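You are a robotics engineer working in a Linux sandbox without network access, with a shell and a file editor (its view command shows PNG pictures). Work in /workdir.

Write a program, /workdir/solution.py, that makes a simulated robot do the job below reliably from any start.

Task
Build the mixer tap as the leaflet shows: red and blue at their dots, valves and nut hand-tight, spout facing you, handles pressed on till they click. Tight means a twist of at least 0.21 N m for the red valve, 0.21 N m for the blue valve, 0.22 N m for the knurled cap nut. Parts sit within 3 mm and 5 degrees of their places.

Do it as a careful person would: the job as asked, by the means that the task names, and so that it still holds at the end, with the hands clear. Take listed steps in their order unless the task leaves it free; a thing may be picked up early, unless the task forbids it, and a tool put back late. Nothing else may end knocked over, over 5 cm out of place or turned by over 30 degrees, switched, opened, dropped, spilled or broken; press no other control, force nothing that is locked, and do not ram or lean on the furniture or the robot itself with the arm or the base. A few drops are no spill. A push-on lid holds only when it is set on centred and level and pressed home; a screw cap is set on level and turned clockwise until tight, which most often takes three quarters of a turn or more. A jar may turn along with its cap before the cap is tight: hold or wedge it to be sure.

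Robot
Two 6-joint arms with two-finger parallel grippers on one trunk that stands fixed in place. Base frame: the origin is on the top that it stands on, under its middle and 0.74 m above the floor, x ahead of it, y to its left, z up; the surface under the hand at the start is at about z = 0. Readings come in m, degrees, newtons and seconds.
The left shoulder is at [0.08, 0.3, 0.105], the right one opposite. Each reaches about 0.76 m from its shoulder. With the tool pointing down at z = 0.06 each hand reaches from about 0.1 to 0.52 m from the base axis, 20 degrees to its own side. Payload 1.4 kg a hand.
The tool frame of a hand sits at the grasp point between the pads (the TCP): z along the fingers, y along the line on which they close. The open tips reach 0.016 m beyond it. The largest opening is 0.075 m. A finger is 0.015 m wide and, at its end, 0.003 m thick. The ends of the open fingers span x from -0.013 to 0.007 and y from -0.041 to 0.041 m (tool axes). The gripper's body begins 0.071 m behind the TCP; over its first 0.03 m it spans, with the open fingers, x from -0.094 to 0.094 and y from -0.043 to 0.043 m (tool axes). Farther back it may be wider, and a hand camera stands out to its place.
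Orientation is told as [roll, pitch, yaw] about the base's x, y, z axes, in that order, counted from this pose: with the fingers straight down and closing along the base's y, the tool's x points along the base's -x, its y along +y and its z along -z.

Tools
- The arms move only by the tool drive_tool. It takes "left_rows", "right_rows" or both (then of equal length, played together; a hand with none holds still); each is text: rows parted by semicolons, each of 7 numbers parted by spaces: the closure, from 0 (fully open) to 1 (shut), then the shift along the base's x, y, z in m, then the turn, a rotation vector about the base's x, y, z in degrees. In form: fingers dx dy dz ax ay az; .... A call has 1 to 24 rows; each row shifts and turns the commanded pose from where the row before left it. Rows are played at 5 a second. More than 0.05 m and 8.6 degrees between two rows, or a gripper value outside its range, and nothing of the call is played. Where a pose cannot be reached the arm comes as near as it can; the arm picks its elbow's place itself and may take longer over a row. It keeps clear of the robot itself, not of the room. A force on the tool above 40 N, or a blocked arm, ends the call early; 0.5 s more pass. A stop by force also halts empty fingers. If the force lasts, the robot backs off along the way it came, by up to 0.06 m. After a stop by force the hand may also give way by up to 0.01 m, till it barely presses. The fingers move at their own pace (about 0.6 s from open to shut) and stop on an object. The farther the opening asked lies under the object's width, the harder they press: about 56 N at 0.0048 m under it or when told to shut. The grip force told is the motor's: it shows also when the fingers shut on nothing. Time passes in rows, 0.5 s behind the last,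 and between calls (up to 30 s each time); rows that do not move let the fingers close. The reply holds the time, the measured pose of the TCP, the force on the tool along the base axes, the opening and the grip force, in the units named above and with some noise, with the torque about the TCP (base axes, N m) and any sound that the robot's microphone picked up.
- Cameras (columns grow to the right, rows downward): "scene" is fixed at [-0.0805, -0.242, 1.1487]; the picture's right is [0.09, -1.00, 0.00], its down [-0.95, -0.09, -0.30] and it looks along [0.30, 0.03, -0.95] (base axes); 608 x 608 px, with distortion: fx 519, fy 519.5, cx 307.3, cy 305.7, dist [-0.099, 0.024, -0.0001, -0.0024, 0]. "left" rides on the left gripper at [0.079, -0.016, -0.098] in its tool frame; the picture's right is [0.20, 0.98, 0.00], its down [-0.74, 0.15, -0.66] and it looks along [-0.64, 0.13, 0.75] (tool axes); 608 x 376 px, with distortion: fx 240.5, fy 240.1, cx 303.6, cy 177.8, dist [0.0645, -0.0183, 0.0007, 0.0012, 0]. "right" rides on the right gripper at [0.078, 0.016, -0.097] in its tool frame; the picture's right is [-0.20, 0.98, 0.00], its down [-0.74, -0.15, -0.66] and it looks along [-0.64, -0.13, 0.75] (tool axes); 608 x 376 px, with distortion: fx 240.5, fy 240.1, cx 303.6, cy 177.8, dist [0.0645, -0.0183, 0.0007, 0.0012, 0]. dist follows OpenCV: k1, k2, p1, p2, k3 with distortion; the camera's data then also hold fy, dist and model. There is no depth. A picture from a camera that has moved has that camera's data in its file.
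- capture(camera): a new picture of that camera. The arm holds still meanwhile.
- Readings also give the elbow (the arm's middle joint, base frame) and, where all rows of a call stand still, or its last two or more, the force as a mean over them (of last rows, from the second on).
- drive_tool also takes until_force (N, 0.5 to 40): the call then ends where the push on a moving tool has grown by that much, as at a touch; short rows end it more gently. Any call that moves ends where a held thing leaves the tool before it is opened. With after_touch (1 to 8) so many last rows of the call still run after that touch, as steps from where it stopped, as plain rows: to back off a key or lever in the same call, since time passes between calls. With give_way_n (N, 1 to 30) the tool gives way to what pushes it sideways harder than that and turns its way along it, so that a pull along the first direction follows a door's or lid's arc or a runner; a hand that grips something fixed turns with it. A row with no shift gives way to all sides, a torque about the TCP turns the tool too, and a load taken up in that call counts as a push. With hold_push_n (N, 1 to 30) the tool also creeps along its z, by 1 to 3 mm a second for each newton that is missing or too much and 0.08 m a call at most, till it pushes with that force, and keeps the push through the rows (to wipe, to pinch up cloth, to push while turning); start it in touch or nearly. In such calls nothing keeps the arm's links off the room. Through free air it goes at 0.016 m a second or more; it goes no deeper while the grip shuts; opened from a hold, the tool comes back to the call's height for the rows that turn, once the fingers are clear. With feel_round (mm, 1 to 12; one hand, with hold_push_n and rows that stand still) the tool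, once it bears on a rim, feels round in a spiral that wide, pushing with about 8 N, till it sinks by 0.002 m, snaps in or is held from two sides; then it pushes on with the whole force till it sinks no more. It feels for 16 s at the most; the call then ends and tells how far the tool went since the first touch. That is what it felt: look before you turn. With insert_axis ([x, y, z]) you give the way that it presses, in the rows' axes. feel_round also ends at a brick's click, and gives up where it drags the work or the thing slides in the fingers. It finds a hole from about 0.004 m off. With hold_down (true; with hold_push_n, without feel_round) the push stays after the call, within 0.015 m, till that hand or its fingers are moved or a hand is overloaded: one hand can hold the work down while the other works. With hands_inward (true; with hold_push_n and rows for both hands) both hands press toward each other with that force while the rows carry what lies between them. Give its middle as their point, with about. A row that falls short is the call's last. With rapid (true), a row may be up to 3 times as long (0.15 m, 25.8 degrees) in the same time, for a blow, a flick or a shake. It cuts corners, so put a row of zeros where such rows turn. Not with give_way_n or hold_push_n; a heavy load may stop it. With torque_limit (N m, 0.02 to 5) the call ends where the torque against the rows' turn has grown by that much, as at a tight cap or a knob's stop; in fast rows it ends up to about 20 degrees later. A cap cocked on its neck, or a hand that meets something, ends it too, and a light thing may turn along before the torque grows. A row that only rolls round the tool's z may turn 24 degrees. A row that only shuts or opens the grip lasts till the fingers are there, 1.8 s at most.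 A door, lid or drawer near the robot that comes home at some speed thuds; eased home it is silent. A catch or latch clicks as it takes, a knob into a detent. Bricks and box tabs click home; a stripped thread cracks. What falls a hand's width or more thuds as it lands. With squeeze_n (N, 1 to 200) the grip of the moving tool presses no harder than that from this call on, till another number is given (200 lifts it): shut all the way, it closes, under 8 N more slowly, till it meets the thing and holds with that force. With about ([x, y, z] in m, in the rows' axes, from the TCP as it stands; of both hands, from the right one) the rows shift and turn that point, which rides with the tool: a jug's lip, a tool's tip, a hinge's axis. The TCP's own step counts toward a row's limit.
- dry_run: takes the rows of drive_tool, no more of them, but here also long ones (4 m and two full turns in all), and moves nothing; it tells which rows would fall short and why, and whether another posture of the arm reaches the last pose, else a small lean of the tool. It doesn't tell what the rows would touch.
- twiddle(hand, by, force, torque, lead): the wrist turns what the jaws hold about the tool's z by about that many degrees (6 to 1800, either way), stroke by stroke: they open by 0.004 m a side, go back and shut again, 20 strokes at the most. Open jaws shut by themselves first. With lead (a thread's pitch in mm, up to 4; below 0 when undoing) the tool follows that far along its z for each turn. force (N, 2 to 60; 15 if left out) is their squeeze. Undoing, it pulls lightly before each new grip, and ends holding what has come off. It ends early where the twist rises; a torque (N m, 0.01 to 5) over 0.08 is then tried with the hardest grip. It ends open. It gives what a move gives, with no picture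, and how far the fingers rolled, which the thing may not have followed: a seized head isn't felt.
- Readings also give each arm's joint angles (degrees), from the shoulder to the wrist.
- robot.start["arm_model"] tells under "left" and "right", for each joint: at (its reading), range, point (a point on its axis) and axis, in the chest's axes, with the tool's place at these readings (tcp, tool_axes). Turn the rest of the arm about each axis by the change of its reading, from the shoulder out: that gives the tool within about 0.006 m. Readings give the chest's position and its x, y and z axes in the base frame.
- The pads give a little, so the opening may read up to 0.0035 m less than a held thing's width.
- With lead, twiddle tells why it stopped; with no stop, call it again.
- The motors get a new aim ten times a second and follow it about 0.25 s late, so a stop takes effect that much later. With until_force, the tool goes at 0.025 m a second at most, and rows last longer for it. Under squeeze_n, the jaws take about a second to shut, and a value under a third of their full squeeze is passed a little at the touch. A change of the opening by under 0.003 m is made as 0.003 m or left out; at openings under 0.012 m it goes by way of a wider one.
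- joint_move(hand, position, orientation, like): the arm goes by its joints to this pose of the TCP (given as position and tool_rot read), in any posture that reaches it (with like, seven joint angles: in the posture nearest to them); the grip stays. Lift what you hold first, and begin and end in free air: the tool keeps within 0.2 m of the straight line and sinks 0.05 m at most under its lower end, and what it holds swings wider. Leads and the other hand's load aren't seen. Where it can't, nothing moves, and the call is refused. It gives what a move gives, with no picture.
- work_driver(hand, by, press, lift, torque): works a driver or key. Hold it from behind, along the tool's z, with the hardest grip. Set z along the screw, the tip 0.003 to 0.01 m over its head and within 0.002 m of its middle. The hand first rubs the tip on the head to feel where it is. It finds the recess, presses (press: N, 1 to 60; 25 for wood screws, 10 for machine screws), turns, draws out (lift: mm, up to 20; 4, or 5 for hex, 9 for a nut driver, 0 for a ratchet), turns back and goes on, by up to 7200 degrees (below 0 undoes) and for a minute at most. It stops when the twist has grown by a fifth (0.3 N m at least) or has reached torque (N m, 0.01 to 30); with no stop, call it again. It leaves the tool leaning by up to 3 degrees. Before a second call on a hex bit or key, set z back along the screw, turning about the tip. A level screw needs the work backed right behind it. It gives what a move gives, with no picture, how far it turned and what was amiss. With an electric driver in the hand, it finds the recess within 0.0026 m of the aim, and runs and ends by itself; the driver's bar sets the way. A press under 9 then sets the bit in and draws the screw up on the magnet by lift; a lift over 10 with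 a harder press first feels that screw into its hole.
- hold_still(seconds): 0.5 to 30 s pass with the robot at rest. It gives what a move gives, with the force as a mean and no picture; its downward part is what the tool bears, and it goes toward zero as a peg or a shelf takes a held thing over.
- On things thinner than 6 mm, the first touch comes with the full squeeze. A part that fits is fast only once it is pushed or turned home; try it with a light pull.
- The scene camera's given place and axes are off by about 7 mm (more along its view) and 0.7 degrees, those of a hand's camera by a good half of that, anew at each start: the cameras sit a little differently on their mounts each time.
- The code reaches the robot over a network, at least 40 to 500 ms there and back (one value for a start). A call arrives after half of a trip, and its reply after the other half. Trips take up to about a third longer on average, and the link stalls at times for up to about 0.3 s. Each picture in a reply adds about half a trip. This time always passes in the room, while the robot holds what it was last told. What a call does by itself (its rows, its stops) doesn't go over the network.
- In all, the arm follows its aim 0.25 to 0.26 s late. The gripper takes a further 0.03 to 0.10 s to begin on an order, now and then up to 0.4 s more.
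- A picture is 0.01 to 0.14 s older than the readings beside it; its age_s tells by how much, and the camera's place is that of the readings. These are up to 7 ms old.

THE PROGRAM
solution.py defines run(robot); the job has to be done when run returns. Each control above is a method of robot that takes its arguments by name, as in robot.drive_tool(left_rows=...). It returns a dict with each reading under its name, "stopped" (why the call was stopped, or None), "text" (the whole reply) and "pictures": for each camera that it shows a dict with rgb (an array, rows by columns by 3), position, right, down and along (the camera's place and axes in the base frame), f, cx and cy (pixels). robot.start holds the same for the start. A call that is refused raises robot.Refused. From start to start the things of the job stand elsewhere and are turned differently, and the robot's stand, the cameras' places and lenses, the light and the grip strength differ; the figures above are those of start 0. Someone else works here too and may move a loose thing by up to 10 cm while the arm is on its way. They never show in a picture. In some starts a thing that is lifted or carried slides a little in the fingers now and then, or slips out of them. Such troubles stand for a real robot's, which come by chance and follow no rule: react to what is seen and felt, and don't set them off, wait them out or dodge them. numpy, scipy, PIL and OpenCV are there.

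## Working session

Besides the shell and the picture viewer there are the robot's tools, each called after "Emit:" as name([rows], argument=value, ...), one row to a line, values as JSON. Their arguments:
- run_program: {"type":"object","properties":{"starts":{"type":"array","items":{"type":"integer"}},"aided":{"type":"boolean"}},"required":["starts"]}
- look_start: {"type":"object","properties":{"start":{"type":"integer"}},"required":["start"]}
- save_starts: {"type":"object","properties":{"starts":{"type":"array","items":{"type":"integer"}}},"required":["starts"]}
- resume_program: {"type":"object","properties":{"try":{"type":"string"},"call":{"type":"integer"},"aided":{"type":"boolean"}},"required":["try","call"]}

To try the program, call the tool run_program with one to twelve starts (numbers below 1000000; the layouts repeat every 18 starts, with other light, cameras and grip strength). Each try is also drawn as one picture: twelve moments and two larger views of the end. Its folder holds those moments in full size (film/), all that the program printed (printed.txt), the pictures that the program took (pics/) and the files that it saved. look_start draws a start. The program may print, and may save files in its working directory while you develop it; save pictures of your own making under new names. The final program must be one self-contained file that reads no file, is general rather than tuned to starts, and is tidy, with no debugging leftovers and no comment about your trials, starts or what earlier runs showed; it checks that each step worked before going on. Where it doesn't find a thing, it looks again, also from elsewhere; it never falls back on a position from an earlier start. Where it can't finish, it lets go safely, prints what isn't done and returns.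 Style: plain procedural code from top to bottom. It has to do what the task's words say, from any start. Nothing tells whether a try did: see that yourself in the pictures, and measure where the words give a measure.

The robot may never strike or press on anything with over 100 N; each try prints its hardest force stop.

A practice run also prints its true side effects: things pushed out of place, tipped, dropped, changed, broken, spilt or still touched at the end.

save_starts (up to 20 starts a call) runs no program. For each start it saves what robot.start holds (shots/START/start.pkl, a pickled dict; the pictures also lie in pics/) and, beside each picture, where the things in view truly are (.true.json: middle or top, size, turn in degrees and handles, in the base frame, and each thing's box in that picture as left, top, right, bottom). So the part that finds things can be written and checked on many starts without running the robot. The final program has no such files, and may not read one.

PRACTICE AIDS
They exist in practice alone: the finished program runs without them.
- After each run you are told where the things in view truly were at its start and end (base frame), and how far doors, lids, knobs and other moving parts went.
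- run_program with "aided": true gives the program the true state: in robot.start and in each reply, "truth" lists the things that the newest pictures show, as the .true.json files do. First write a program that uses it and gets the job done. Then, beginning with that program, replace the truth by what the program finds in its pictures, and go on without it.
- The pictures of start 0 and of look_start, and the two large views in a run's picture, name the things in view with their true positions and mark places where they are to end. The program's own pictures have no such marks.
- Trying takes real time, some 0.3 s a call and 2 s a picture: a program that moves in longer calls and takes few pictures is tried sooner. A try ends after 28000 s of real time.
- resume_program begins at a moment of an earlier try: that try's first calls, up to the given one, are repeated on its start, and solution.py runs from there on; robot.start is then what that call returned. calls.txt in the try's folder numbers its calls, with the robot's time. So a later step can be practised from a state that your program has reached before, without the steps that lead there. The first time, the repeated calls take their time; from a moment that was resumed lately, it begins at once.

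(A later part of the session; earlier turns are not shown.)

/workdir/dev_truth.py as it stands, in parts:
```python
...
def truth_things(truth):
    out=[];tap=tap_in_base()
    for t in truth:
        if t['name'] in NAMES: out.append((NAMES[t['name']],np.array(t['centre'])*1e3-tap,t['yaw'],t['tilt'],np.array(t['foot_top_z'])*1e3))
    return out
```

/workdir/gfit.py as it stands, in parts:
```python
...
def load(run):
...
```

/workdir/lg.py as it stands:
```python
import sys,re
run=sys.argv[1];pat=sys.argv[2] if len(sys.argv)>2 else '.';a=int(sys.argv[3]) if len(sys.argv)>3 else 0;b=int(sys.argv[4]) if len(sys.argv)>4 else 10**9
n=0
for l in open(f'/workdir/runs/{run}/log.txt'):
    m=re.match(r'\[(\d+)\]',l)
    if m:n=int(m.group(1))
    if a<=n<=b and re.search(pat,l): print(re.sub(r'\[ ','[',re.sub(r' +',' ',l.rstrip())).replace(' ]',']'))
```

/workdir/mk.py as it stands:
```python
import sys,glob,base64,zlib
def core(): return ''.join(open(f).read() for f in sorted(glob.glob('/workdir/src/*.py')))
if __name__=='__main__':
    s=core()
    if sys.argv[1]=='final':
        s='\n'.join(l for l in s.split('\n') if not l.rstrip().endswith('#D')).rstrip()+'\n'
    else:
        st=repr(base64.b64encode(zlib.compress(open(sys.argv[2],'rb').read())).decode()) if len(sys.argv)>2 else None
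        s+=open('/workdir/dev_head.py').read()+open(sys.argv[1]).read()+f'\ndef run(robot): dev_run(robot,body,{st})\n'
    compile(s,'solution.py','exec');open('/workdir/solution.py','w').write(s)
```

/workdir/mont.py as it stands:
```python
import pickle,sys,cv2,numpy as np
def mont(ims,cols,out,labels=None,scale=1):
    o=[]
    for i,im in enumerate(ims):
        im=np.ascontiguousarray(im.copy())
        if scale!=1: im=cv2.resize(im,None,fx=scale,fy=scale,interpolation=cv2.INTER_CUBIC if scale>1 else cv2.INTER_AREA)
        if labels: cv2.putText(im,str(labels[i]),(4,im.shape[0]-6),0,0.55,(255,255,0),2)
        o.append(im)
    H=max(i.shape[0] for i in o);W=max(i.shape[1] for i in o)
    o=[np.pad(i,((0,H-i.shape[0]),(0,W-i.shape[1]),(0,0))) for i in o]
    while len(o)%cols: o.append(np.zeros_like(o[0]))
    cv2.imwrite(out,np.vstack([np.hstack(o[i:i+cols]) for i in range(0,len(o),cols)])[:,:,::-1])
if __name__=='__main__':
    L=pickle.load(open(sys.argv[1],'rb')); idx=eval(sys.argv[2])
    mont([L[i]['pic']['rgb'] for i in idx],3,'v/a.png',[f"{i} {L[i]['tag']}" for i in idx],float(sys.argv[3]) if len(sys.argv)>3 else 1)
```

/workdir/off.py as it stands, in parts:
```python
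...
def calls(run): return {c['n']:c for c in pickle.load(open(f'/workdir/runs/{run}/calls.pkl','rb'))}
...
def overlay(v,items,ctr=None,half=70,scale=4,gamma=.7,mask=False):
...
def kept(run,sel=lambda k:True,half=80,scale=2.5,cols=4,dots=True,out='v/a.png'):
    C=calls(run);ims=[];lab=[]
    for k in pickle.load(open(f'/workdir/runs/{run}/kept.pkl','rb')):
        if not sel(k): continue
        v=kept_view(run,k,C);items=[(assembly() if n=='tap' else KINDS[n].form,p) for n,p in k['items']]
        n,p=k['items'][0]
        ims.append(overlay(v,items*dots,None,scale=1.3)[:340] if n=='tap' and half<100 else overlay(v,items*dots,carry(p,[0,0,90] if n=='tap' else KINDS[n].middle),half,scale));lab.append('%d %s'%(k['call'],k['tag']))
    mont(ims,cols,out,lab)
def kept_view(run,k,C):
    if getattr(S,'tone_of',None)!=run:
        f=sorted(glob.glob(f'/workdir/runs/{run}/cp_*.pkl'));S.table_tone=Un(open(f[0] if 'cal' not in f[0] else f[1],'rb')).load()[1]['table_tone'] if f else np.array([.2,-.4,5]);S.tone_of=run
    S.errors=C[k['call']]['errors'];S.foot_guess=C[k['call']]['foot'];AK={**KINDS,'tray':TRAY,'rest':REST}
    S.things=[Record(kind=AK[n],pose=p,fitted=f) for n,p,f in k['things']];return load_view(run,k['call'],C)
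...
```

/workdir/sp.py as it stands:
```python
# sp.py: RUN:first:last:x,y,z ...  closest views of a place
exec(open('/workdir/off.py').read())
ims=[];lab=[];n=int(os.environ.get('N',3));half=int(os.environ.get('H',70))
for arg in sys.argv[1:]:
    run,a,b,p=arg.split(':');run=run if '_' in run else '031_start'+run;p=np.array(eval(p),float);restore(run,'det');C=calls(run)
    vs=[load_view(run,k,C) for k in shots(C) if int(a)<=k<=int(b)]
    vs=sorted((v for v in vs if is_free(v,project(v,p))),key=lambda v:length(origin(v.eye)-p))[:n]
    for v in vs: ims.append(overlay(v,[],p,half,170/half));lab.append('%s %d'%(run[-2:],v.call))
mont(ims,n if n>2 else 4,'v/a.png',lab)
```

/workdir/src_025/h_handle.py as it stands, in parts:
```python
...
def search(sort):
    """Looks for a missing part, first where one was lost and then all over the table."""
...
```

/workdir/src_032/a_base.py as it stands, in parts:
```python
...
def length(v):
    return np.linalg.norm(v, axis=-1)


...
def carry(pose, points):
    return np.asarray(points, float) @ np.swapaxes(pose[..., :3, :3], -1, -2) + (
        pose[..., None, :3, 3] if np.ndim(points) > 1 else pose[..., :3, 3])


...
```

View /workdir/runs/033_start61/m.png

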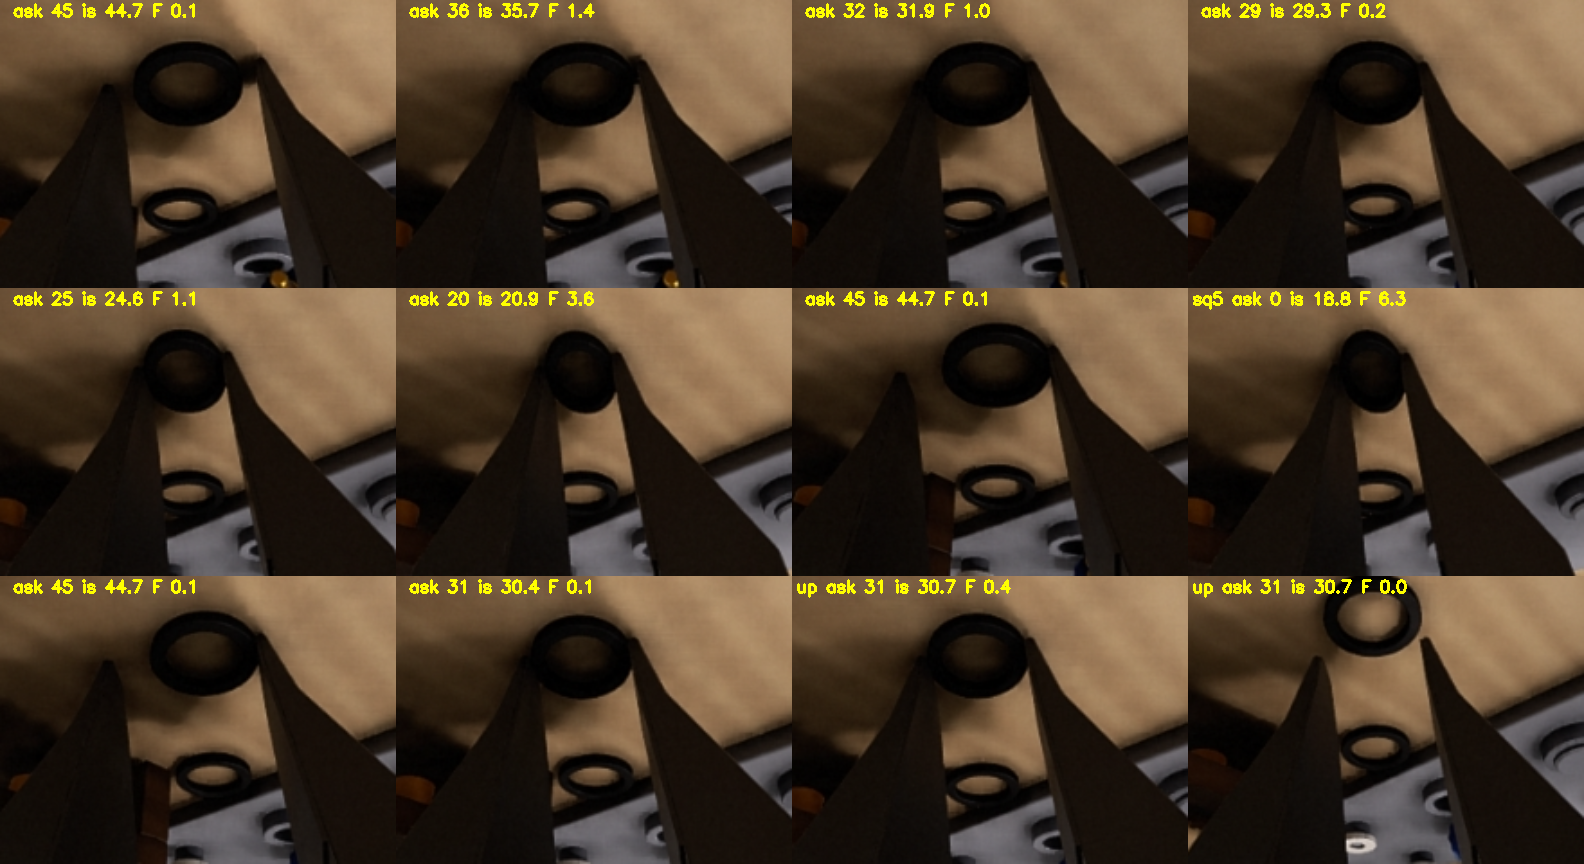

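```bash
cd /workdir; cat > x1.py <<'EOF'
exec(open('off.py').read())
for run,a,b in (('032_start61',105,109),('032_start61',153,166),('031_start63',227,245),('031_start62',280,286)):
    C=calls(run);print(run,[(n,round(C[n]['reply']['right_opening']*1e3,1),C[n]['reply']['right_gripper_force']) for n in range(a,b) if 'right_opening' in C[n]['reply']])
print([l for l in calls('032_start61')[154]['reply']['text'].split('\n') if not l.startswith(('left','right','chest'))]);print([l for l in calls('032_start61')[323]['reply']['text'].split('\n') if not l.startswith(('left','right','chest'))])
EOF
python x1.py; python lg.py 031_start63 'found washer|TRUE|take |gripped|hold washer|inserted' 200 260 | cut -c1-150 | head
```

```text
032_start61 [(105, 44.7, 0.1), (106, 33.6, 4.4), (107, 33.6, 4.9)]
032_start61 [(153, 44.7, 0.1), (154, 32.5, 7.0), (155, 32.5, 6.6), (157, 32.5, 6.4), (159, 32.5, 6.1), (161, 32.5, 6.9), (162, 32.5, 6.9), (163, 32.5, 6.6), (164, 32.5, 6.8), (165, 32.5, 6.3)]
031_start63 [(227, 46.2, 0.1), (228, 46.2, 0.1), (229, 32.8, 8.2), (230, 32.8, 8.1), (231, 32.8, 8.0), (233, 32.8, 7.7), (235, 32.8, 8.1), (237, 32.8, 8.3), (238, 32.8, 8.1), (239, 32.8, 8.0), (240, 32.8, 8.7), (241, 32.8, 8.3), (242, 32.8, 8.5), (244, 32.8, 8.0)]
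031_start62 [(280, 44.6, 0.0), (281, 44.5, 0.0), (282, 27.8, 8.8), (283, 44.2, 0.1), (284, 44.2, 0.1), (285, 44.2, 0.1)]
['t: 263.3']
['t: 458.7']
[202] hold washer 0.68 0.75 0 [-0.18 -0.97 0.25 1.47 0.25 0.2] 33.0 bank 1.04
[202] inserted [0.34 0.46 81.46] 0.99 lag 5.9
[216] TRUE [0. 76. 84.] est-true [0.16 0.27 0.3] tilt 0 yaw -110.0
[217] take washer lean 10 cost 7.12 (2.5, 34, 0) 5.5 [69.13 36.37 76.95 61.15 82. -61.91]
[229] gripped 32.8 8.2 [2.45 0.4 14.62]
[232] hold washer 0.67 0.53 0.0 [-0.69 -5.61 0.69 -4.82 -0.04 1.] 32.8 bank -1.39
[234] hold washer 0.54 0.67 0 [0.17 -0.87 -0.14 -0.11 -0.06 0.83] 32.8 bank -1.17
[236] hold washer 0.5 0.69 0 [-2.21 -2.01 1.9 0.1 -0.01 0.78] 32.8 bank -4.07
[243] hold washer 0.6 0.72 0 [0.74 0.89 -0.64 -0.18 0.06 0.26] 32.8 bank -3.09
[243] inserted [0.37 -0.06 80.86] 1.44 lag 3.72
```

```bash
cd /workdir; python lg.py 031_start63 'DROPP|found washer|TRUE|take |TROUBLE|inspect|fitted' 120 230 | cut -c1-150 | head -20; python lg.py 031_start60 'DROPP|found washer|TRUE|take washer|TROUBLE|gripped' 150 560 | cut -c1-150 | head -20; cat dr.py | head -20; python dr.py 031 | grep washer
```

```text
[126] take washer lean 10 cost 1.7 (2.5, 34, 3.5) 5.5 [69.27 38.14 73.17 58.02 90.65 -2.06]
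[130] inspect washer 0.82 0.82 0.9 0.89 [-0.03 -0. -0.01 -0.72 -1.02 0.75]
[133] inspect washer 0.81 0.81 0.87 0.87 [-0.04 -0.01 -0. -0.56 -0.49 0.3]
[140] DROPPED washer row 2 of 11 at [-41.08 147.83 107.61]
[142] TROUBLE the washer slipped out of the fingers
[175] found washer 0.71 [0.59 -1.12 0.02 -73.73 189.51 11.77]
[175] TRUE [-73. 188. 19.] est-true [-0.73 1.51 -6.5] tilt 25 yaw -93.0
[177] take washer lean 20 cost 2.76 (2.5, 34, 3.5) 5.5 [72.22 42.34 66.81 50.11 91.55 0.83]
[180] inspect washer 0.83 0.83 0.91 0.85 [0.01 -0.01 -0.01 -0.99 -1.12 0.97]
[182] inspect washer 0.79 0.79 0.86 0.85 [0.05 0. 0.01 -0.48 -0.03 0.32]
[216] fitted washer 0.66 0.91 1.0 [0.2 0.29 0.4] tilt 1.14 yaw -19.89
[216] TRUE [0. 76. 84.] est-true [0.16 0.27 0.3] tilt 0 yaw -110.0
[217] take washer lean 10 cost 7.12 (2.5, 34, 0) 5.5 [69.13 36.37 76.95 61.15 82. -61.91]
[221] inspect washer 0.39 0.39 0.39 0.69 [0.01 0. -0. 0.39 -1.25 0.08]
[223] inspect washer 0.28 0.28 0.26 0.7 [0.02 -0. -0. 0.95 -0.93 -0.49]
[233] found washer 0.3 [0.92 0.73 -0.03 -88.2 270.49 17.63]
[233] TRUE [-90. 208. 21.] est-true [0. 64. -0.5] tilt 0 yaw -90.0
[235] take washer lean 10 cost 1.73 (2.5, 34, 3.5) 5.5 [57.13 25.05 94.01 50.95 91.02 20.71]
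[246] gripped 29.6 4.6 [1.11 0.27 10.9]
[247] TROUBLE the fingers did not shut on the washer as they should
[250] take washer lean 10 cost 2.02 (2.5, 34, 3.5) 5.5 [54.27 14.1 108.99 50.84 79.77 -51.53]
[258] gripped 32.8 7.7 [2.52 0.31 11.75]
[283] TRUE [0. 76. 84.] est-true [0.21 0.51 0.43] tilt 0 yaw -177.0
[284] take washer lean 5 cost 1.93 (2.5, 34, 3.5) 5.5 [57.92 29.35 88.1 57.07 87.8 1.68]
[295] gripped 29.5 7.3 [2.17 0.49 10.86]
[296] TROUBLE the fingers did not shut on the washer as they should
[410] found washer 0.36 [2.48 -0.53 0.05 76.64 -185.11 -0.57]
[410] TRUE [0. 76. 84.] est-true [76.64 -261.11 -81.5] tilt 0 yaw -177.0
[411] take washer lean 5 cost 9.67 (2.5, 34, 0) 5.5 [-23.18 33.28 85.42 56.55 91.37 30.38]
[418] TROUBLE the washer is no longer where it was
[532] TROUBLE the washer was not found
[533] TRUE [0. 76. 84.] est-true [1.27 -151.99 -1.93] tilt 0 yaw -177.0
[550] TROUBLE the fingers did not get round the red valve
# outcomes of drops
exec(open('/workdir/off.py').read())
import re
for run in sorted(glob.glob('runs/%s_*'%sys.argv[1])):
    run=run[5:];restore(run,'det');C=calls(run);L=open(f'runs/{run}/log.txt').read().split('\n')
    for l in L:
        m=re.match(r'\[(\d+)\] TROUBLE the (.*) slipped out',l)
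        if not m: continue
        n,name=int(m[1]),m[2]
        def T(a,b): return {tuple(t[1].round()):t for k in range(a,b) if k in C and C[k]['name']=='capture' for t in truth_things(C[k]['reply'].get('truth') or []) if t[0]==name}
        before=T(1,n-12);after=T(n+1,n+34);new=[t for k,t in after.items() if min([length(np.array(k)-b) for b in before]+[99])>3]
        print(run[-2:],n,name,[(t[1].round(),'tilt',t[3],'yaw',t[2]) for t in new[:1]])
57 110 washer [(array([-101.,  164.,    9.]), 'tilt', 154, 'yaw', -160.0)]
58 132 washer [(array([-32., 166.,   9.]), 'tilt', 158, 'yaw', 151.0)]
60 117 washer [(array([-25., 163.,  17.]), 'tilt', 83, 'yaw', -153.0)]
61 117 washer []
61 213 washer []
62 150 washer [(array([ -3., 151.,   6.]), 'tilt', 11, 'yaw', -114.0)]
63 142 washer [(array([-73., 188.,  19.]), 'tilt', 25, 'yaw', -93.0)]
```

```bash
cd /workdir; for r in runs/03[12]_start*; do awk -v R=${r:5:3}${r: -2} '/TRUE/{if(f)tr=$0;f=0} /found washer/{f=1} /take /{z=($0 ~ /take washer/); t=$0} /gripped/{ if(z && (tr!="" )){split(t,a," "); match(t,/lean -?[0-9]+ cost [0-9.]+/); sub(/est-true.*tilt/,"tilt",tr); sub(/^\[[0-9]+\] +/,"",tr); print R, a[1], substr(t,RSTART,RLENGTH), "|",$2,$3,$4,"|",tr}; z=0}' $r/log.txt; done | sed 's/  */ /g' | cut -c1-130
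```

```text
03156 [170] lean 5 cost 1.7 | gripped 33.3 5.9 | TRUE [ 0. 76. 84.] tilt 0 yaw -119.0
03157 [116] lean 15 cost 1.98 | gripped 33.2 5.4 | TRUE [-101. 164. 9.] tilt 154 yaw -160.0
03158 [138] lean 15 cost 2.08 | gripped 32.8 6.5 | TRUE [-32. 166. 9.] tilt 158 yaw 151.0
03159 [143] lean 10 cost 1.71 | gripped 33.3 3.1 | TRUE [ 0. 76. 84.] tilt 0 yaw -129.0
03160 [235] lean 10 cost 1.73 | gripped 29.6 4.6 | TRUE [-90. 208. 21.] tilt 0 yaw -90.0
03160 [250] lean 10 cost 2.02 | gripped 32.8 7.7 | TRUE [-90. 208. 21.] tilt 0 yaw -90.0
03160 [284] lean 5 cost 1.93 | gripped 29.5 7.3 | TRUE [-90. 208. 21.] tilt 0 yaw -90.0
03161 [153] lean 10 cost 1.81 | gripped 33.3 9.2 | TRUE [-131. 186. 21.] tilt 0 yaw -96.0
03161 [197] lean 10 cost 1.81 | gripped 32.5 6.4 | TRUE [-131. 186. 21.] tilt 0 yaw -96.0
03161 [246] lean 10 cost 1.89 | gripped 32.8 5.9 | TRUE [-126. 249. 21.] tilt 3 yaw -94.0
03162 [134] lean 15 cost 2.21 | gripped 33.6 5.6 | TRUE [ 0. 76. 84.] tilt 0 yaw -111.0
03162 [267] lean 5 cost 8.36 | gripped 27.8 8.8 | TRUE [ -3. 151. 6.] tilt 11 yaw -114.0
03162 [400] lean 5 cost 8.85 | gripped 21.1 4.0 | TRUE [ -4. 150. 6.] tilt 11 yaw -113.0
03163 [177] lean 20 cost 2.76 | gripped 33.0 8.0 | TRUE [-73. 188. 19.] tilt 25 yaw -93.0
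03163 [217] lean 10 cost 7.12 | gripped 32.8 8.2 | TRUE [-73. 188. 19.] tilt 25 yaw -93.0
03164 [180] lean 15 cost 2.17 | gripped 33.5 6.8 | TRUE [ 0. 76. 84.] tilt 0 yaw -130.0
03165 [165] lean 20 cost 3.35 | gripped 33.0 6.8 | TRUE [-1. 80. 86.] tilt 12 yaw -80.0
03254 [144] lean 5 cost 1.67 | gripped 32.6 9.5 | TRUE [-125. 253. 17.] tilt 16 yaw -98.0
03254 [185] lean -15 cost 3.91 | gripped 19.6 5.5 | TRUE [-125. 253. 17.] tilt 16 yaw -98.0
03254 [196] lean 5 cost 3.36 | gripped 19.6 5.6 | TRUE [-125. 253. 17.] tilt 16 yaw -98.0
03254 [281] lean -15 cost 5.97 | gripped 19.6 5.3 | TRUE [-125. 252. 17.] tilt 16 yaw -101.0
03254 [445] lean 5 cost 6.61 | gripped 20.0 4.8 | TRUE [-135. 212. 13.] tilt 0 yaw -111.0
03256 [162] lean 5 cost 1.7 | gripped 33.6 6.6 | TRUE [ 0. 76. 84.] tilt 0 yaw -117.0
03257 [138] lean 15 cost 1.98 | gripped 32.8 6.7 | TRUE [ 0. 76. 84.] tilt 0 yaw -110.0
03258 [143] lean 15 cost 2.01 | gripped 26.3 4.0 | TRUE [-29. 174. 12.] tilt 37 yaw -135.0
03258 [156] lean 15 cost 2.03 | gripped 24.1 8.6 | TRUE [-29. 174. 12.] tilt 37 yaw -135.0
03258 [174] lean 15 cost 2.01 | gripped 33.5 7.7 | TRUE [-29. 174. 12.] tilt 37 yaw -135.0
03259 [147] lean 10 cost 2.03 | gripped 33.0 6.5 | TRUE [-19. 175. 12.] tilt 36 yaw -116.0
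03259 [182] lean -25 cost 6.8 | gripped 21.3 4.3 | TRUE [-19. 175. 12.] tilt 36 yaw -116.0
03259 [196] lean -25 cost 8.03 | gripped 19.0 6.3 | TRUE [-19. 175. 12.] tilt 36 yaw -116.0
03259 [289] lean -20 cost 8.17 | gripped 22.6 4.8 | TRUE [-10. 169. 9.] tilt 24 yaw -99.0
03260 [148] lean 10 cost 1.82 | gripped 32.9 7.7 | TRUE [ 9. 159. 3.] tilt 180 yaw 159.0
03260 [183] lean 15 cost 17.42 | gripped 0.0 21.0 | TRUE [ 9. 159. 3.] tilt 180 yaw 159.0
03260 [286] lean -10 cost 19.58 | gripped 21.1 3.9 | TRUE [ 9. 159. 3.] tilt 180 yaw 159.0
03261 [146] lean 10 cost 1.92 | gripped 32.5 7.0 | TRUE [-58. 134. 3.] tilt 0 yaw -106.0
03261 [311] lean 10 cost 6.76 | gripped 19.7 5.2 | TRUE [-119. 81. 3.] tilt 0 yaw -110.0
03261 [328] lean 10 cost 5.94 | gripped 20.6 4.7 | TRUE [-119. 81. 3.] tilt 0 yaw -110.0
03261 [377] lean 10 cost 6.81 | gripped 19.7 5.4 | TRUE [-115. 79. 3.] tilt 0 yaw -104.0
03261 [392] lean 5 cost 8.69 | gripped 18.8 6.4 | TRUE [-115. 79. 3.] tilt 0 yaw -104.0
03261 [424] lean 5 cost 10.5 | gripped 21.5 3.6 | TRUE [-115. 79. 3.] tilt 0 yaw -104.0
03261 [513] lean 0 cost 14.43 | gripped 19.4 5.8 | TRUE [-56. 134. 3.] tilt 0 yaw -100.0
03261 [597] lean 10 cost 1.72 | gripped 28.4 5.4 | TRUE [-55. 134. 3.] tilt 0 yaw -105.0
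03263 [170] lean 20 cost 2.76 | gripped 33.0 5.0 | TRUE [-64. 183. 18.] tilt 21 yaw -96.0
03263 [215] lean -15 cost 3.74 | gripped 19.9 5.6 | TRUE [-64. 183. 18.] tilt 21 yaw -96.0
03263 [231] lean -10 cost 3.52 | gripped 19.6 5.7 | TRUE [-64. 183. 18.] tilt 21 yaw -96.0
03263 [280] lean 5 cost 4.0 | gripped 20.4 4.7 | TRUE [-63. 182. 18.] tilt 20 yaw -95.0
03263 [328] lean 5 cost 5.76 | gripped 20.2 4.4 | TRUE [-64. 176. 16.] tilt 26 yaw -97.0
```

```bash
cd /workdir; python lg.py 031_start57 'STEP|DROPP|found washer|take washer|TROUBLE|gripped|inserted|fitted' 95 260 | cut -c1-130 | head -16;python lg.py 032_start58 'STEP|DROPP|found washer|take washer|TROUBLE|gripped|inserted|fitted|UNREC' 95 330 | cut -c1-130 | head -26
```

```text
[95] === STEP 0 washer
[97] take washer lean 10 cost 1.71 (2.5, 34, 3.5) 5.5 [62.26 29.65 87.46 53.3 89.26 4.02]
[105] gripped 33.7 3.6 [2.03 0.3 11.]
[108] DROPPED washer row 7 of 11 at [-8.22 70.19 151.39]
[110] TROUBLE the washer slipped out of the fingers
[111] fitted washer 0.3 0.68 0.73 [1.21 1.08 -2.57] tilt 2.37 yaw -180.0
[113] fitted washer 0.24 0.59 0.87 [-0.7 0.06 -3.92] tilt 3.34 yaw -179.99
[115] fitted washer 0.54 0.73 0.93 [1.08 -0.2 -0.66] tilt 0.47 yaw -179.99
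[115] === STEP 1 washer
[116] take washer lean 15 cost 1.98 (2.5, 34, 3.5) 5.5 [65.94 38.02 74.21 53.09 87.83 -2.11]
[127] gripped 33.2 5.4 [1.96 -0.7 10.88]
[142] inserted [-1.38 -0.65 80.43] 4.52 lag 5.87
[154] fitted washer 0.88 0.97 0.93 [-0.23 0.39 -1.] tilt 0.18 yaw -60.23
[154] === STEP 2 red valve
[166] gripped 29.6 53.9 [-0.24 -0.19 9.23]
[181] inserted [-0.82 -0.49 74.67] 3.55 lag 8.12
[105] gripped 34.6 56.2 [0.21 -0.2 8.97]
[117] === STEP 0 washer
[119] take washer lean 10 cost 1.7 [0. 0. 2.5] 34 3.5 5.5 slack 0 [60.84 32.19 82.99 54.9 89.48 3.12]
[131] gripped 33.5 7.0 [1. 0.21 10.71]
[134] DROPPED washer row 7 of 11 at [-7.08 69.89 149.42]
[136] TROUBLE the washer slipped out of the fingers
[137] fitted washer 0.25 0.55 0.88 [1.1 0.08 -0.64] tilt 1.39 yaw -180.0
[139] fitted washer 0.17 0.56 1.0 [1.11 -0.08 1.15] tilt 2.7 yaw 180.0
[141] fitted washer 0.28 0.6 1.0 [0.23 -0.01 1.65] tilt 1.28 yaw 180.0
[141] TROUBLE the washer does not sit in its place
[143] take washer lean 15 cost 2.01 [0. 0. 2.5] 34 3.5 5.5 slack 0 [38.2 15.78 92.06 56.97 90.1 0.26]
[152] gripped 26.3 4.0 [1.79 -1.14 12.16]
[153] TROUBLE the fingers did not shut on the washer as they should
[156] take washer lean 15 cost 2.03 [0. 0. 2.5] 34 3.5 5.5 slack 0 [38.75 14.4 93.97 57.24 95.54 20.43]
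[166] gripped 24.1 8.6 [1.51 0.85 10.76]
[167] TROUBLE the fingers did not shut on the washer as they should
[169] fitted washer 0.2 0.51 1.0 [-0.75 -0.14 2.85] tilt 2.07 yaw 180.0
[171] fitted washer 0.18 0.63 1.0 [1.22 -0.87 -0.18] tilt 1.06 yaw 180.0
[173] fitted washer 0.5 0.63 0.68 [1.4 -1.28 -3.69] tilt 2.14 yaw 180.0
[173] TROUBLE the washer does not sit in its place
[173] UNRECOVERED washer [('washer', array([-88., 272., 21.]), -91.0, 0, array([18., 23.])), ('washer', array([-29., 174., 12.]), 
[173] === STEP 1 washer
[174] take washer lean 15 cost 2.01 [0. 0. 2.5] 34 3.5 5.5 slack 0 [64.48 40.78 68.95 55.2 90.51 6.66]
[187] gripped 33.5 7.7 [-0.08 0.04 10.9]
[200] inserted [0.5 -0.52 82.5] 3.48 lag 6.09
[213] fitted washer 0.82 0.93 0.93 [0.34 0.28 -0.42] tilt 1.2 yaw -50.22
```

```bash
cd /workdir; export OMP_NUM_THREADS=1; cat > x2.py <<'EOF'
exec(open('off.py').read())
import re
R=[];ims=[];lab=[]
for run in sorted(r[5:] for r in glob.glob('runs/03[012]_*')):
    C=calls(run);K=pickle.load(open(f'runs/{run}/kept.pkl','rb'));L=open(f'runs/{run}/log.txt').read()
    for k in K:
        if k['tag']!='fitted': continue
        name,P=k['items'][0];sort=KINDS[name];m=re.search(r'\[%d\] fitted [a-z ]+ ([-\d.]+) '%k['call'],L)
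        T=[t for t in truth_things(k['truth'] or []) if t[0]==name];mid=carry(P,sort.middle if name!='spout' else [54,0,38]);d=min([length(t[1]-mid) for t in T]+[99])
        R.append((name.split()[-1] if 'ring' not in name else name,d<12,float(m[1]),run[:3]+run[-2:],k['call']))
        if name=='washer' and (d>12 and float(m[1])>0.26 or d<12 and float(m[1])<0.68):
            v=kept_view(run,k,C);ims.append(overlay(v,[],mid,45,2.4));lab.append('%s %s %s'%(run[-2:],m[1],'YES' if d<12 else 'no'))
for n in dict.fromkeys(r[0] for r in R):
    y=np.sort([r[2] for r in R if r[0]==n and r[1]]);print(n,len(y),'lowest',y[:7],'median',np.median(y),'| absent',sorted([(r[2],r[3],r[4]) for r in R if r[0]==n and not r[1]])[::-1][:4])
mont(ims[:21],7,'v/a.png',lab[:21])
EOF
python x2.py
```

```text
Traceback (most recent call last):
  File "/workdir/x2.py", line 9, in <module>
    T=[t for t in truth_things(k['truth'] or []) if t[0]==name];mid=carry(P,sort.middle if name!='spout' else [54,0,38]);d=min([length(t[1]-mid) for t in T]+[99])
                  ~~~~~~~~~~~~^^^^^^^^^^^^^^^^^^
  File "<string>", line 5, in truth_things
  File "<string>", line 3, in tap_in_base
AttributeError: 'Record' object has no attribute 'errors'
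```

View /workdir/v/a.png

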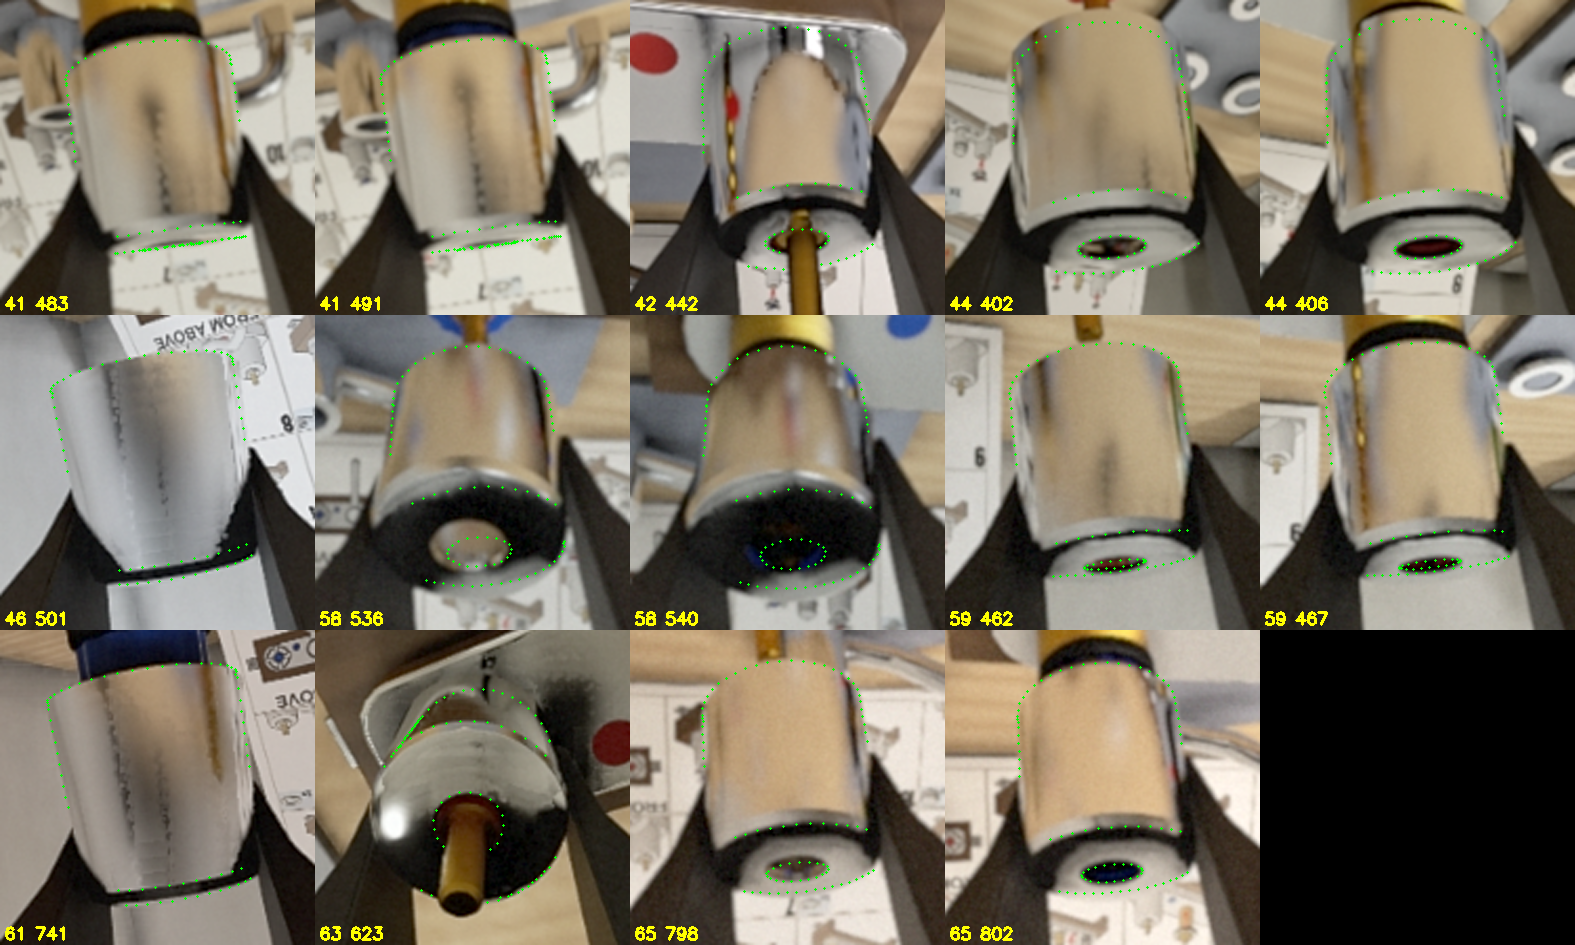

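```bash
cd /workdir; export OMP_NUM_THREADS=1; sed -i "s/    C=calls(run);K=/    restore(run,'det');C=calls(run);K=/" x2.py; python x2.py
```

```text
washer 50 lowest [0.39 0.48 0.65 0.66 0.66 0.66 0.67] median 0.78 | absent [(0.62, '03160', 533), (0.54, '03157', 115), (0.52, '03259', 424), (0.52, '03158', 137)]
valve 55 lowest [0.4  0.53 0.54 0.54 0.54 0.55 0.56] median 0.63 | absent []
shroud 48 lowest [0.17 0.29 0.37 0.39 0.41 0.41 0.42] median 0.49 | absent []
small ring 55 lowest [0.06 0.16 0.17 0.18 0.18 0.2  0.42] median 0.63 | absent [(0.16, '03047', 1529), (0.1, '03162', 850), (0.08, '03162', 852), (0.07, '03157', 838)]
large ring 48 lowest [0.19 0.23 0.38 0.42 0.44 0.52 0.55] median 0.69 | absent [(0.1, '03260', 1185), (0.1, '03260', 1181), (0.09, '03260', 1183)]
spout 101 lowest [0.19 0.27 0.27 0.28 0.34 0.35 0.44] median 0.57 | absent []
nut 21 lowest [0.48 0.5  0.52 0.54 0.54 0.54 0.54] median 0.58 | absent []
handle 33 lowest [0.43 0.43 0.44 0.45 0.45 0.46 0.46] median 0.49 | absent [(0.04, '03263', 1837), (0.03, '03263', 1835), (0.0, '03263', 1833)]
```

View /workdir/v/a.png

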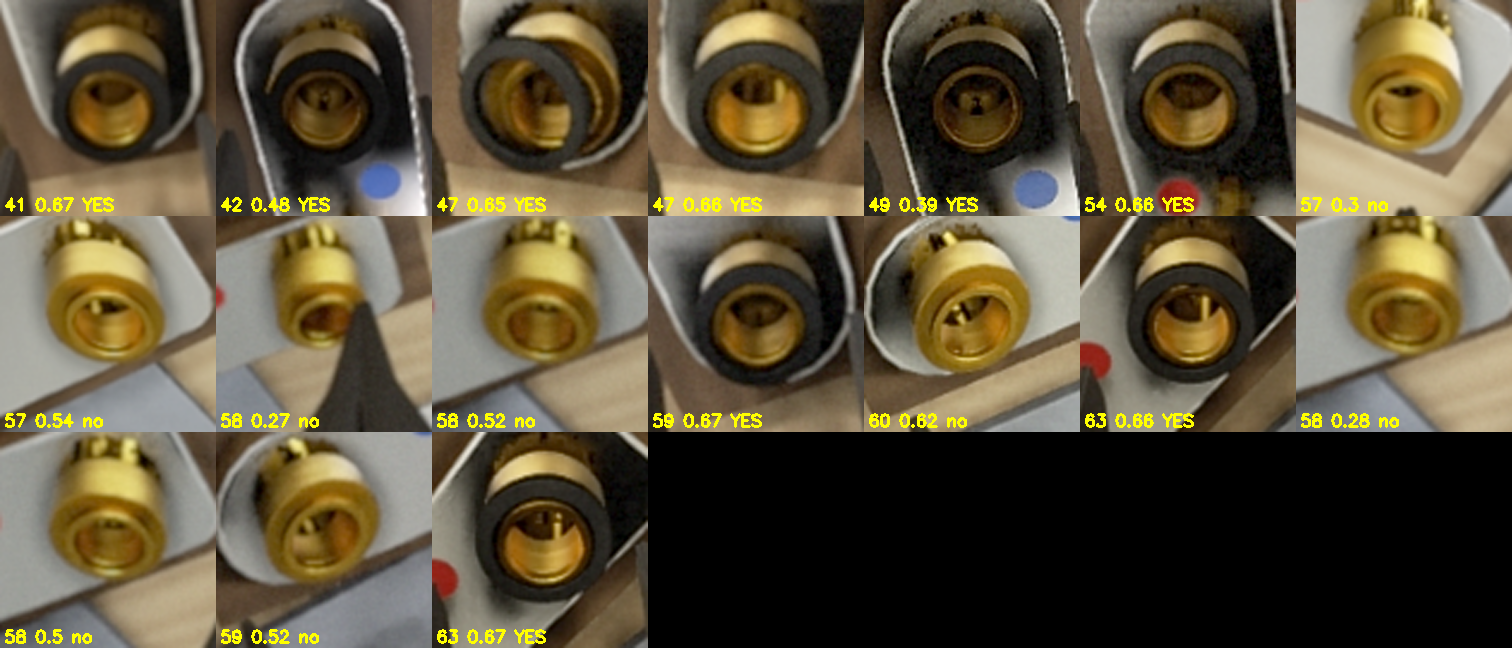

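```bash
cd /workdir; F='DROPP|found |TRUE|take |TROUBLE|gripped|hold |UNREC|inspect'; n=$(grep -E 'DROPPED blue handle' runs/032_start56/log.txt | grep -oE '^\[[0-9]+' | tr -d '['); python lg.py 032_start56 "$F" $n 1600 | cut -c1-140 | head -42
```

```text
[1335] DROPPED blue handle row 3 of 13 at [-5.12 -270.57 125.97]
[1337] TROUBLE there is no place to put the blue handle down
[1371] found blue handle 0.39 [16.42 62.33 56.18 13.67 -286.33 10.57]
[1371] TRUE [25. -284. 16.] est-true [0.48 1.17 1.23] tilt 63 yaw 81.0
[1376] take blue handle lean 60 cost 37.79 [-10.61 10.61 21.] 39.5 5 5.5 slack 0 [-31.82 35.36 76.29 69.22 90.98 -48.83]
[1379] inspect blue handle 0.43 0.45 0.73 1.0 [-0.91 1.26 -1.63 -3.34 -0.79 0.58]
[1381] inspect blue handle 0.45 0.48 0.77 1.0 [-1.17 0.42 -1.46 0.75 -0.48 -1.47]
[1384] gripped 39.9 53.6 [-0.08 0.57 10.65]
[1386] hold blue handle 0.41 0.63 0.0 [1.43 -8.38 -0.54 -0.44 -0.15 1.91] 39.9 bank 0.52
[1387] TROUBLE the blue handle slipped out of the fingers
[1422] found blue handle 0.42 [-35.49 176.12 -2.86 -92.25 -237.38 29.93]
[1422] TRUE [-93. -239. 14.] est-true [0.91 1.2 1.94] tilt 180 yaw 112.0
[1427] take blue handle lean -140 cost 41.04 [10.61 10.61 21.] 39.5 5 5.5 slack 0 [-54.82 -23.71 154.69 11.86 70.52 -26.8]
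[1430] inspect blue handle 0.42 0.44 0.72 1.0 [1. 1.07 1.83 -1.14 0.46 -0.32]
[1432] inspect blue handle 0.36 0.38 0.69 1.0 [-0.13 0.45 -0.1 -0.12 -0.14 0.04]
[1435] gripped 39.9 53.1 [1.34 0.3 10.15]
[1437] hold blue handle 0.46 0.66 0.0 [0.76 -0.48 0.68 -0.38 -0.07 1.95] 39.9 bank 0.44
[1439] hold blue handle 0.4 0.61 0.0 [1.33 -2.39 0.32 0.43 0.16 0.84] 39.9 bank 0.35
[1558] found blue handle 0.22 [98.18 -124.47 -2.54 97.28 -120.4 41.78]
[1558] TRUE [-102. -243. 22.] est-true [194.99 119.77 6.76] tilt 106 yaw 170.0
[1563] take blue handle lean -135 cost 35.85 [10.61 10.61 21.] 39.5 5 5.5 slack 0 [-15.84 15.73 106.53 40.31 73.44 -45.23]
[1567] inspect blue handle 0.22 0.23 0.35 1.0 [-0.04 0.47 9.32 -0.79 -1.06 0.46]
[1569] inspect blue handle 0.2 0.21 0.44 1.0 [1.21 0.09 -1.96 0.15 -2.21 -1.19]
[1576] gripped 0.0 37.7 [-0.32 -0.29 9.1]
[1577] TROUBLE the fingers did not shut on the blue handle as they should
[1583] take blue handle lean -115 cost 38.46 [10.61 10.61 21.] 39.5 5 3.0 slack 0 [-26.11 12.13 117.06 28.74 50.93 -57.33]
[1586] inspect blue handle 0.19 0.2 0.41 1.0 [0.38 0.74 7.3 1.78 0.57 0.4]
[1588] inspect blue handle 0.11 0.12 0.29 1.0 [0.45 0.17 2.41 1.44 -2.56 0.67]
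[1588] TROUBLE the blue handle is no longer where it was
[1588] UNRECOVERED blue handle [('blue handle', array([-102., -243., 22.]), 170.0, 106, array([-16., 60.]))]
```

```bash
cd /workdir; F='DROPP|found |TRUE|take |TROUBLE|gripped|hold |UNREC'; n=$(grep -E 'DROPPED red handle' runs/032_start63/log.txt | grep -oE '^\[[0-9]+' | tr -d '['); python lg.py 032_start63 "$F" $n 1900 | cut -c1-120 | head -30; for s in 54 57 59 60; do echo == $s; grep -E 'DROPPED .*handle' runs/032_start$s/log.txt | cut -c1-40;  grep -A1 -E 'found .*handle' runs/032_start$s/log.txt | grep TRUE | cut -c1-90; done; N=4 H=45 python sp.py 032_start56:1440:1558:-102,-243,22
```

```text
[1520] DROPPED red handle row 5 of 18 at [70.11 -143.25 134.67]
[1522] TROUBLE the red handle slipped out of the fingers
[1554] found red handle 0.46 [-92.54 152.79 -4.07 157.57 -214.51 27.98]
[1554] TRUE [156. -214. 14.] est-true [2.18 -0.89 -0.01] tilt 180 yaw 63.0
[1554] TROUBLE the red handle can't be taken where it is
[1623] found red handle 0.39 [-95.37 151.59 -2.97 158.88 -214.96 26.61]
[1623] TRUE [156. -214. 14.] est-true [3.31 -1.24 -1.38] tilt 180 yaw 63.0
[1623] TROUBLE the red handle can't be taken where it is
[1694] found red handle 0.44 [-94.04 151.41 -2.67 157.51 -214.98 28.86]
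[1694] TRUE [156. -214. 14.] est-true [2.1 -1.12 0.87] tilt 180 yaw 63.0
[1699] take red handle lean -135 cost 40.73 [10.61 10.61 21.] 39.5 5 5.5 slack 0 [-8.77 4.6 137.19 -5.75 72.05 -21.58]
[1709] gripped 39.8 52.4 [1.19 0.18 10.87]
[1712] hold red handle 0.43 0.66 0 [0.92 -0. 0.69 -0.15 0.06 0.38] 39.8 bank 0.54
[1714] hold red handle 0.51 0.72 0 [-0.19 -0.39 1.44 0.04 0.07 0.78] 39.8 bank 1.99
[1832] TROUBLE the red handle was not found
[1833] TRUE [80. -240. 22.] est-true [-80. 316. 102.7] tilt 106 yaw 178.0
[1835] TRUE [80. -240. 22.] est-true [-79.73 316.01 109.34] tilt 106 yaw 178.0
[1837] TRUE [80. -240. 22.] est-true [-81.04 317.08 105.73] tilt 106 yaw 178.0
[1837] TROUBLE the red handle does not sit in its place
[1837] UNRECOVERED red handle [('red handle', array([80., -240., 22.]), 178.0, 106, array([-16., 60.]))]
== 54
== 57
== 59
== 60
[1478] DROPPED blue handle row 3 of 14 a
[1516]    TRUE [-146. -253.   14.] est-true [-0.89 -1.62  0.  ] tilt 0 yaw -42.0
```

View /workdir/v/a.png

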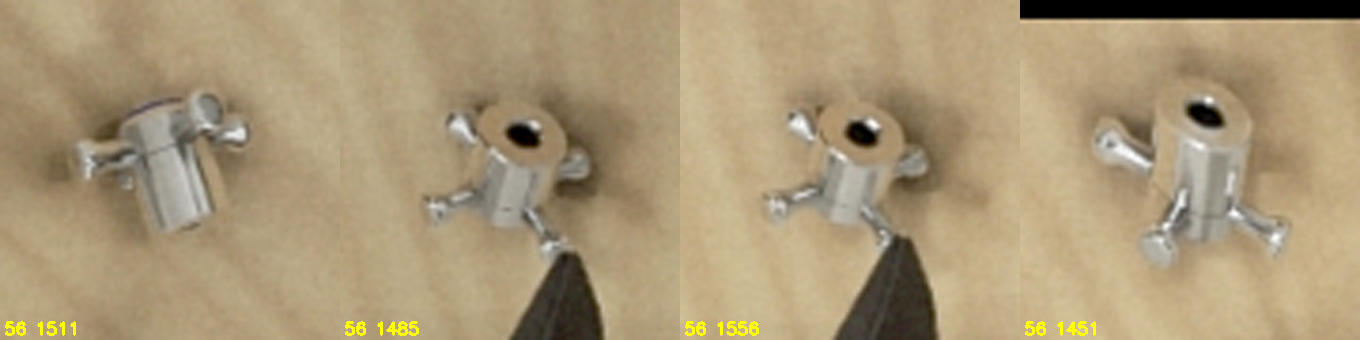

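```bash
cd /workdir; F='DROPP|found |TRUE|take |TROUBLE|gripped|UNREC|inserted'; for s in 57 59; do echo == $s; n=$(grep -E 'DROPPED shroud' runs/032_start$s/log.txt | tail -1| grep -oE '^\[[0-9]+' | tr -d '['); m=$(grep -E 'UNRECOVERED shroud' runs/032_start$s/log.txt | tail -1| grep -oE '^\[[0-9]+' | tr -d '['); python lg.py 032_start$s "$F" $n $m | cut -c1-135 | head -26; done
```

```text
== 57
[532] DROPPED shroud row 7 of 31 at [-77.52 -176.98 219.64]
[534] TROUBLE the shroud slipped out of the fingers
[569] found shroud 0.6 [-4.65 -179.49 -3.2 -221.68 -107.44 46.1]
[569] TRUE [-222. -107. 23.] est-true [0.17 0.39 -0.08] tilt 180 yaw 76.0
[797] TROUBLE the shroud can't be taken where it is
[834] found shroud 0.53 [40.42 -172.98 -0.09 -221.38 -107.09 46.78]
[834] TRUE [-222. -107. 23.] est-true [-0.31 -0.28 0.6] tilt 180 yaw 76.0
[1002] TROUBLE the shroud can't be taken where it is
[1079] found shroud 0.63 [123.04 -128.56 1.84 -221.51 -106.2 47.75]
[1079] TRUE [-222. -107. 23.] est-true [0.23 -0.11 1.57] tilt 180 yaw 76.0
[1100] take shroud lean 155 cost 40.93 [0. 0. 14.] 44 9 5.5 slack 0 [12.7 -2.85 138.31 70.89 84.44 16.4]
[1103] TROUBLE the arm was stopped on its way
[1265] TROUBLE the shroud can't be taken where it is
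[1265] UNRECOVERED shroud [('shroud', array([-222., -107., 23.]), 76.0, 180, array([0., 47.]))]
== 59
[733] DROPPED shroud row 5 of 17 at [-60.07 -232.4 124.54]
[735] TROUBLE the shroud slipped out of the fingers
[769] found shroud 0.55 [67.35 78.93 -82.17 -75.73 -260.99 21.5]
[769] TRUE [-79. -284. 22.] est-true [1.23 -0.09 -1.16] tilt 92 yaw 167.0
[774] take shroud lean 120 cost 11.11 [0. 0. 30.] 44 9 5.5 slack 0 [-41.07 5.25 123.13 35.74 114.94 48.94]
[791] gripped 41.6 50.3 [-1.37 0.81 6.96]
[805] take shroud lean 50 cost 7.0 [0. 0. 30.] 44 9 5.5 slack 0 [32.59 25. 117.14 73.15 66.8 31.69]
[808] TROUBLE the shroud is no longer where it was
[843] found shroud 0.48 [15. 91.41 8.03 -225.12 99.61 23.5]
[843] TRUE [-203. 98. 22.] est-true [1. -0.06 0.47] tilt 92 yaw 88.0
[844] take shroud lean 55 cost 7.79 [0. 0. 30.] 44 9 5.5 slack 0 [30.71 22.3 120.22 72.42 71.25 27.34]
[859] TROUBLE the hand met something
[862] take shroud lean 55 cost 10.9 [0. 0. 30.] 44 9 5.5 slack 0 [30.67 23.17 119.71 73.02 70.99 26.76]
[877] TROUBLE the hand met something
[885] take shroud lean 60 cost 12.89 [0. 0. 30.] 44 9 5.5 slack 0 [23.73 14.34 129.43 63.27 60.7 13.92]
[891] TROUBLE the hand met something
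[891] UNRECOVERED shroud [('shroud', array([0., 75., 86.]), -105.0, 0, array([63., 110.])), ('shroud', array([-203., 100., 22.]), 89.0,
```

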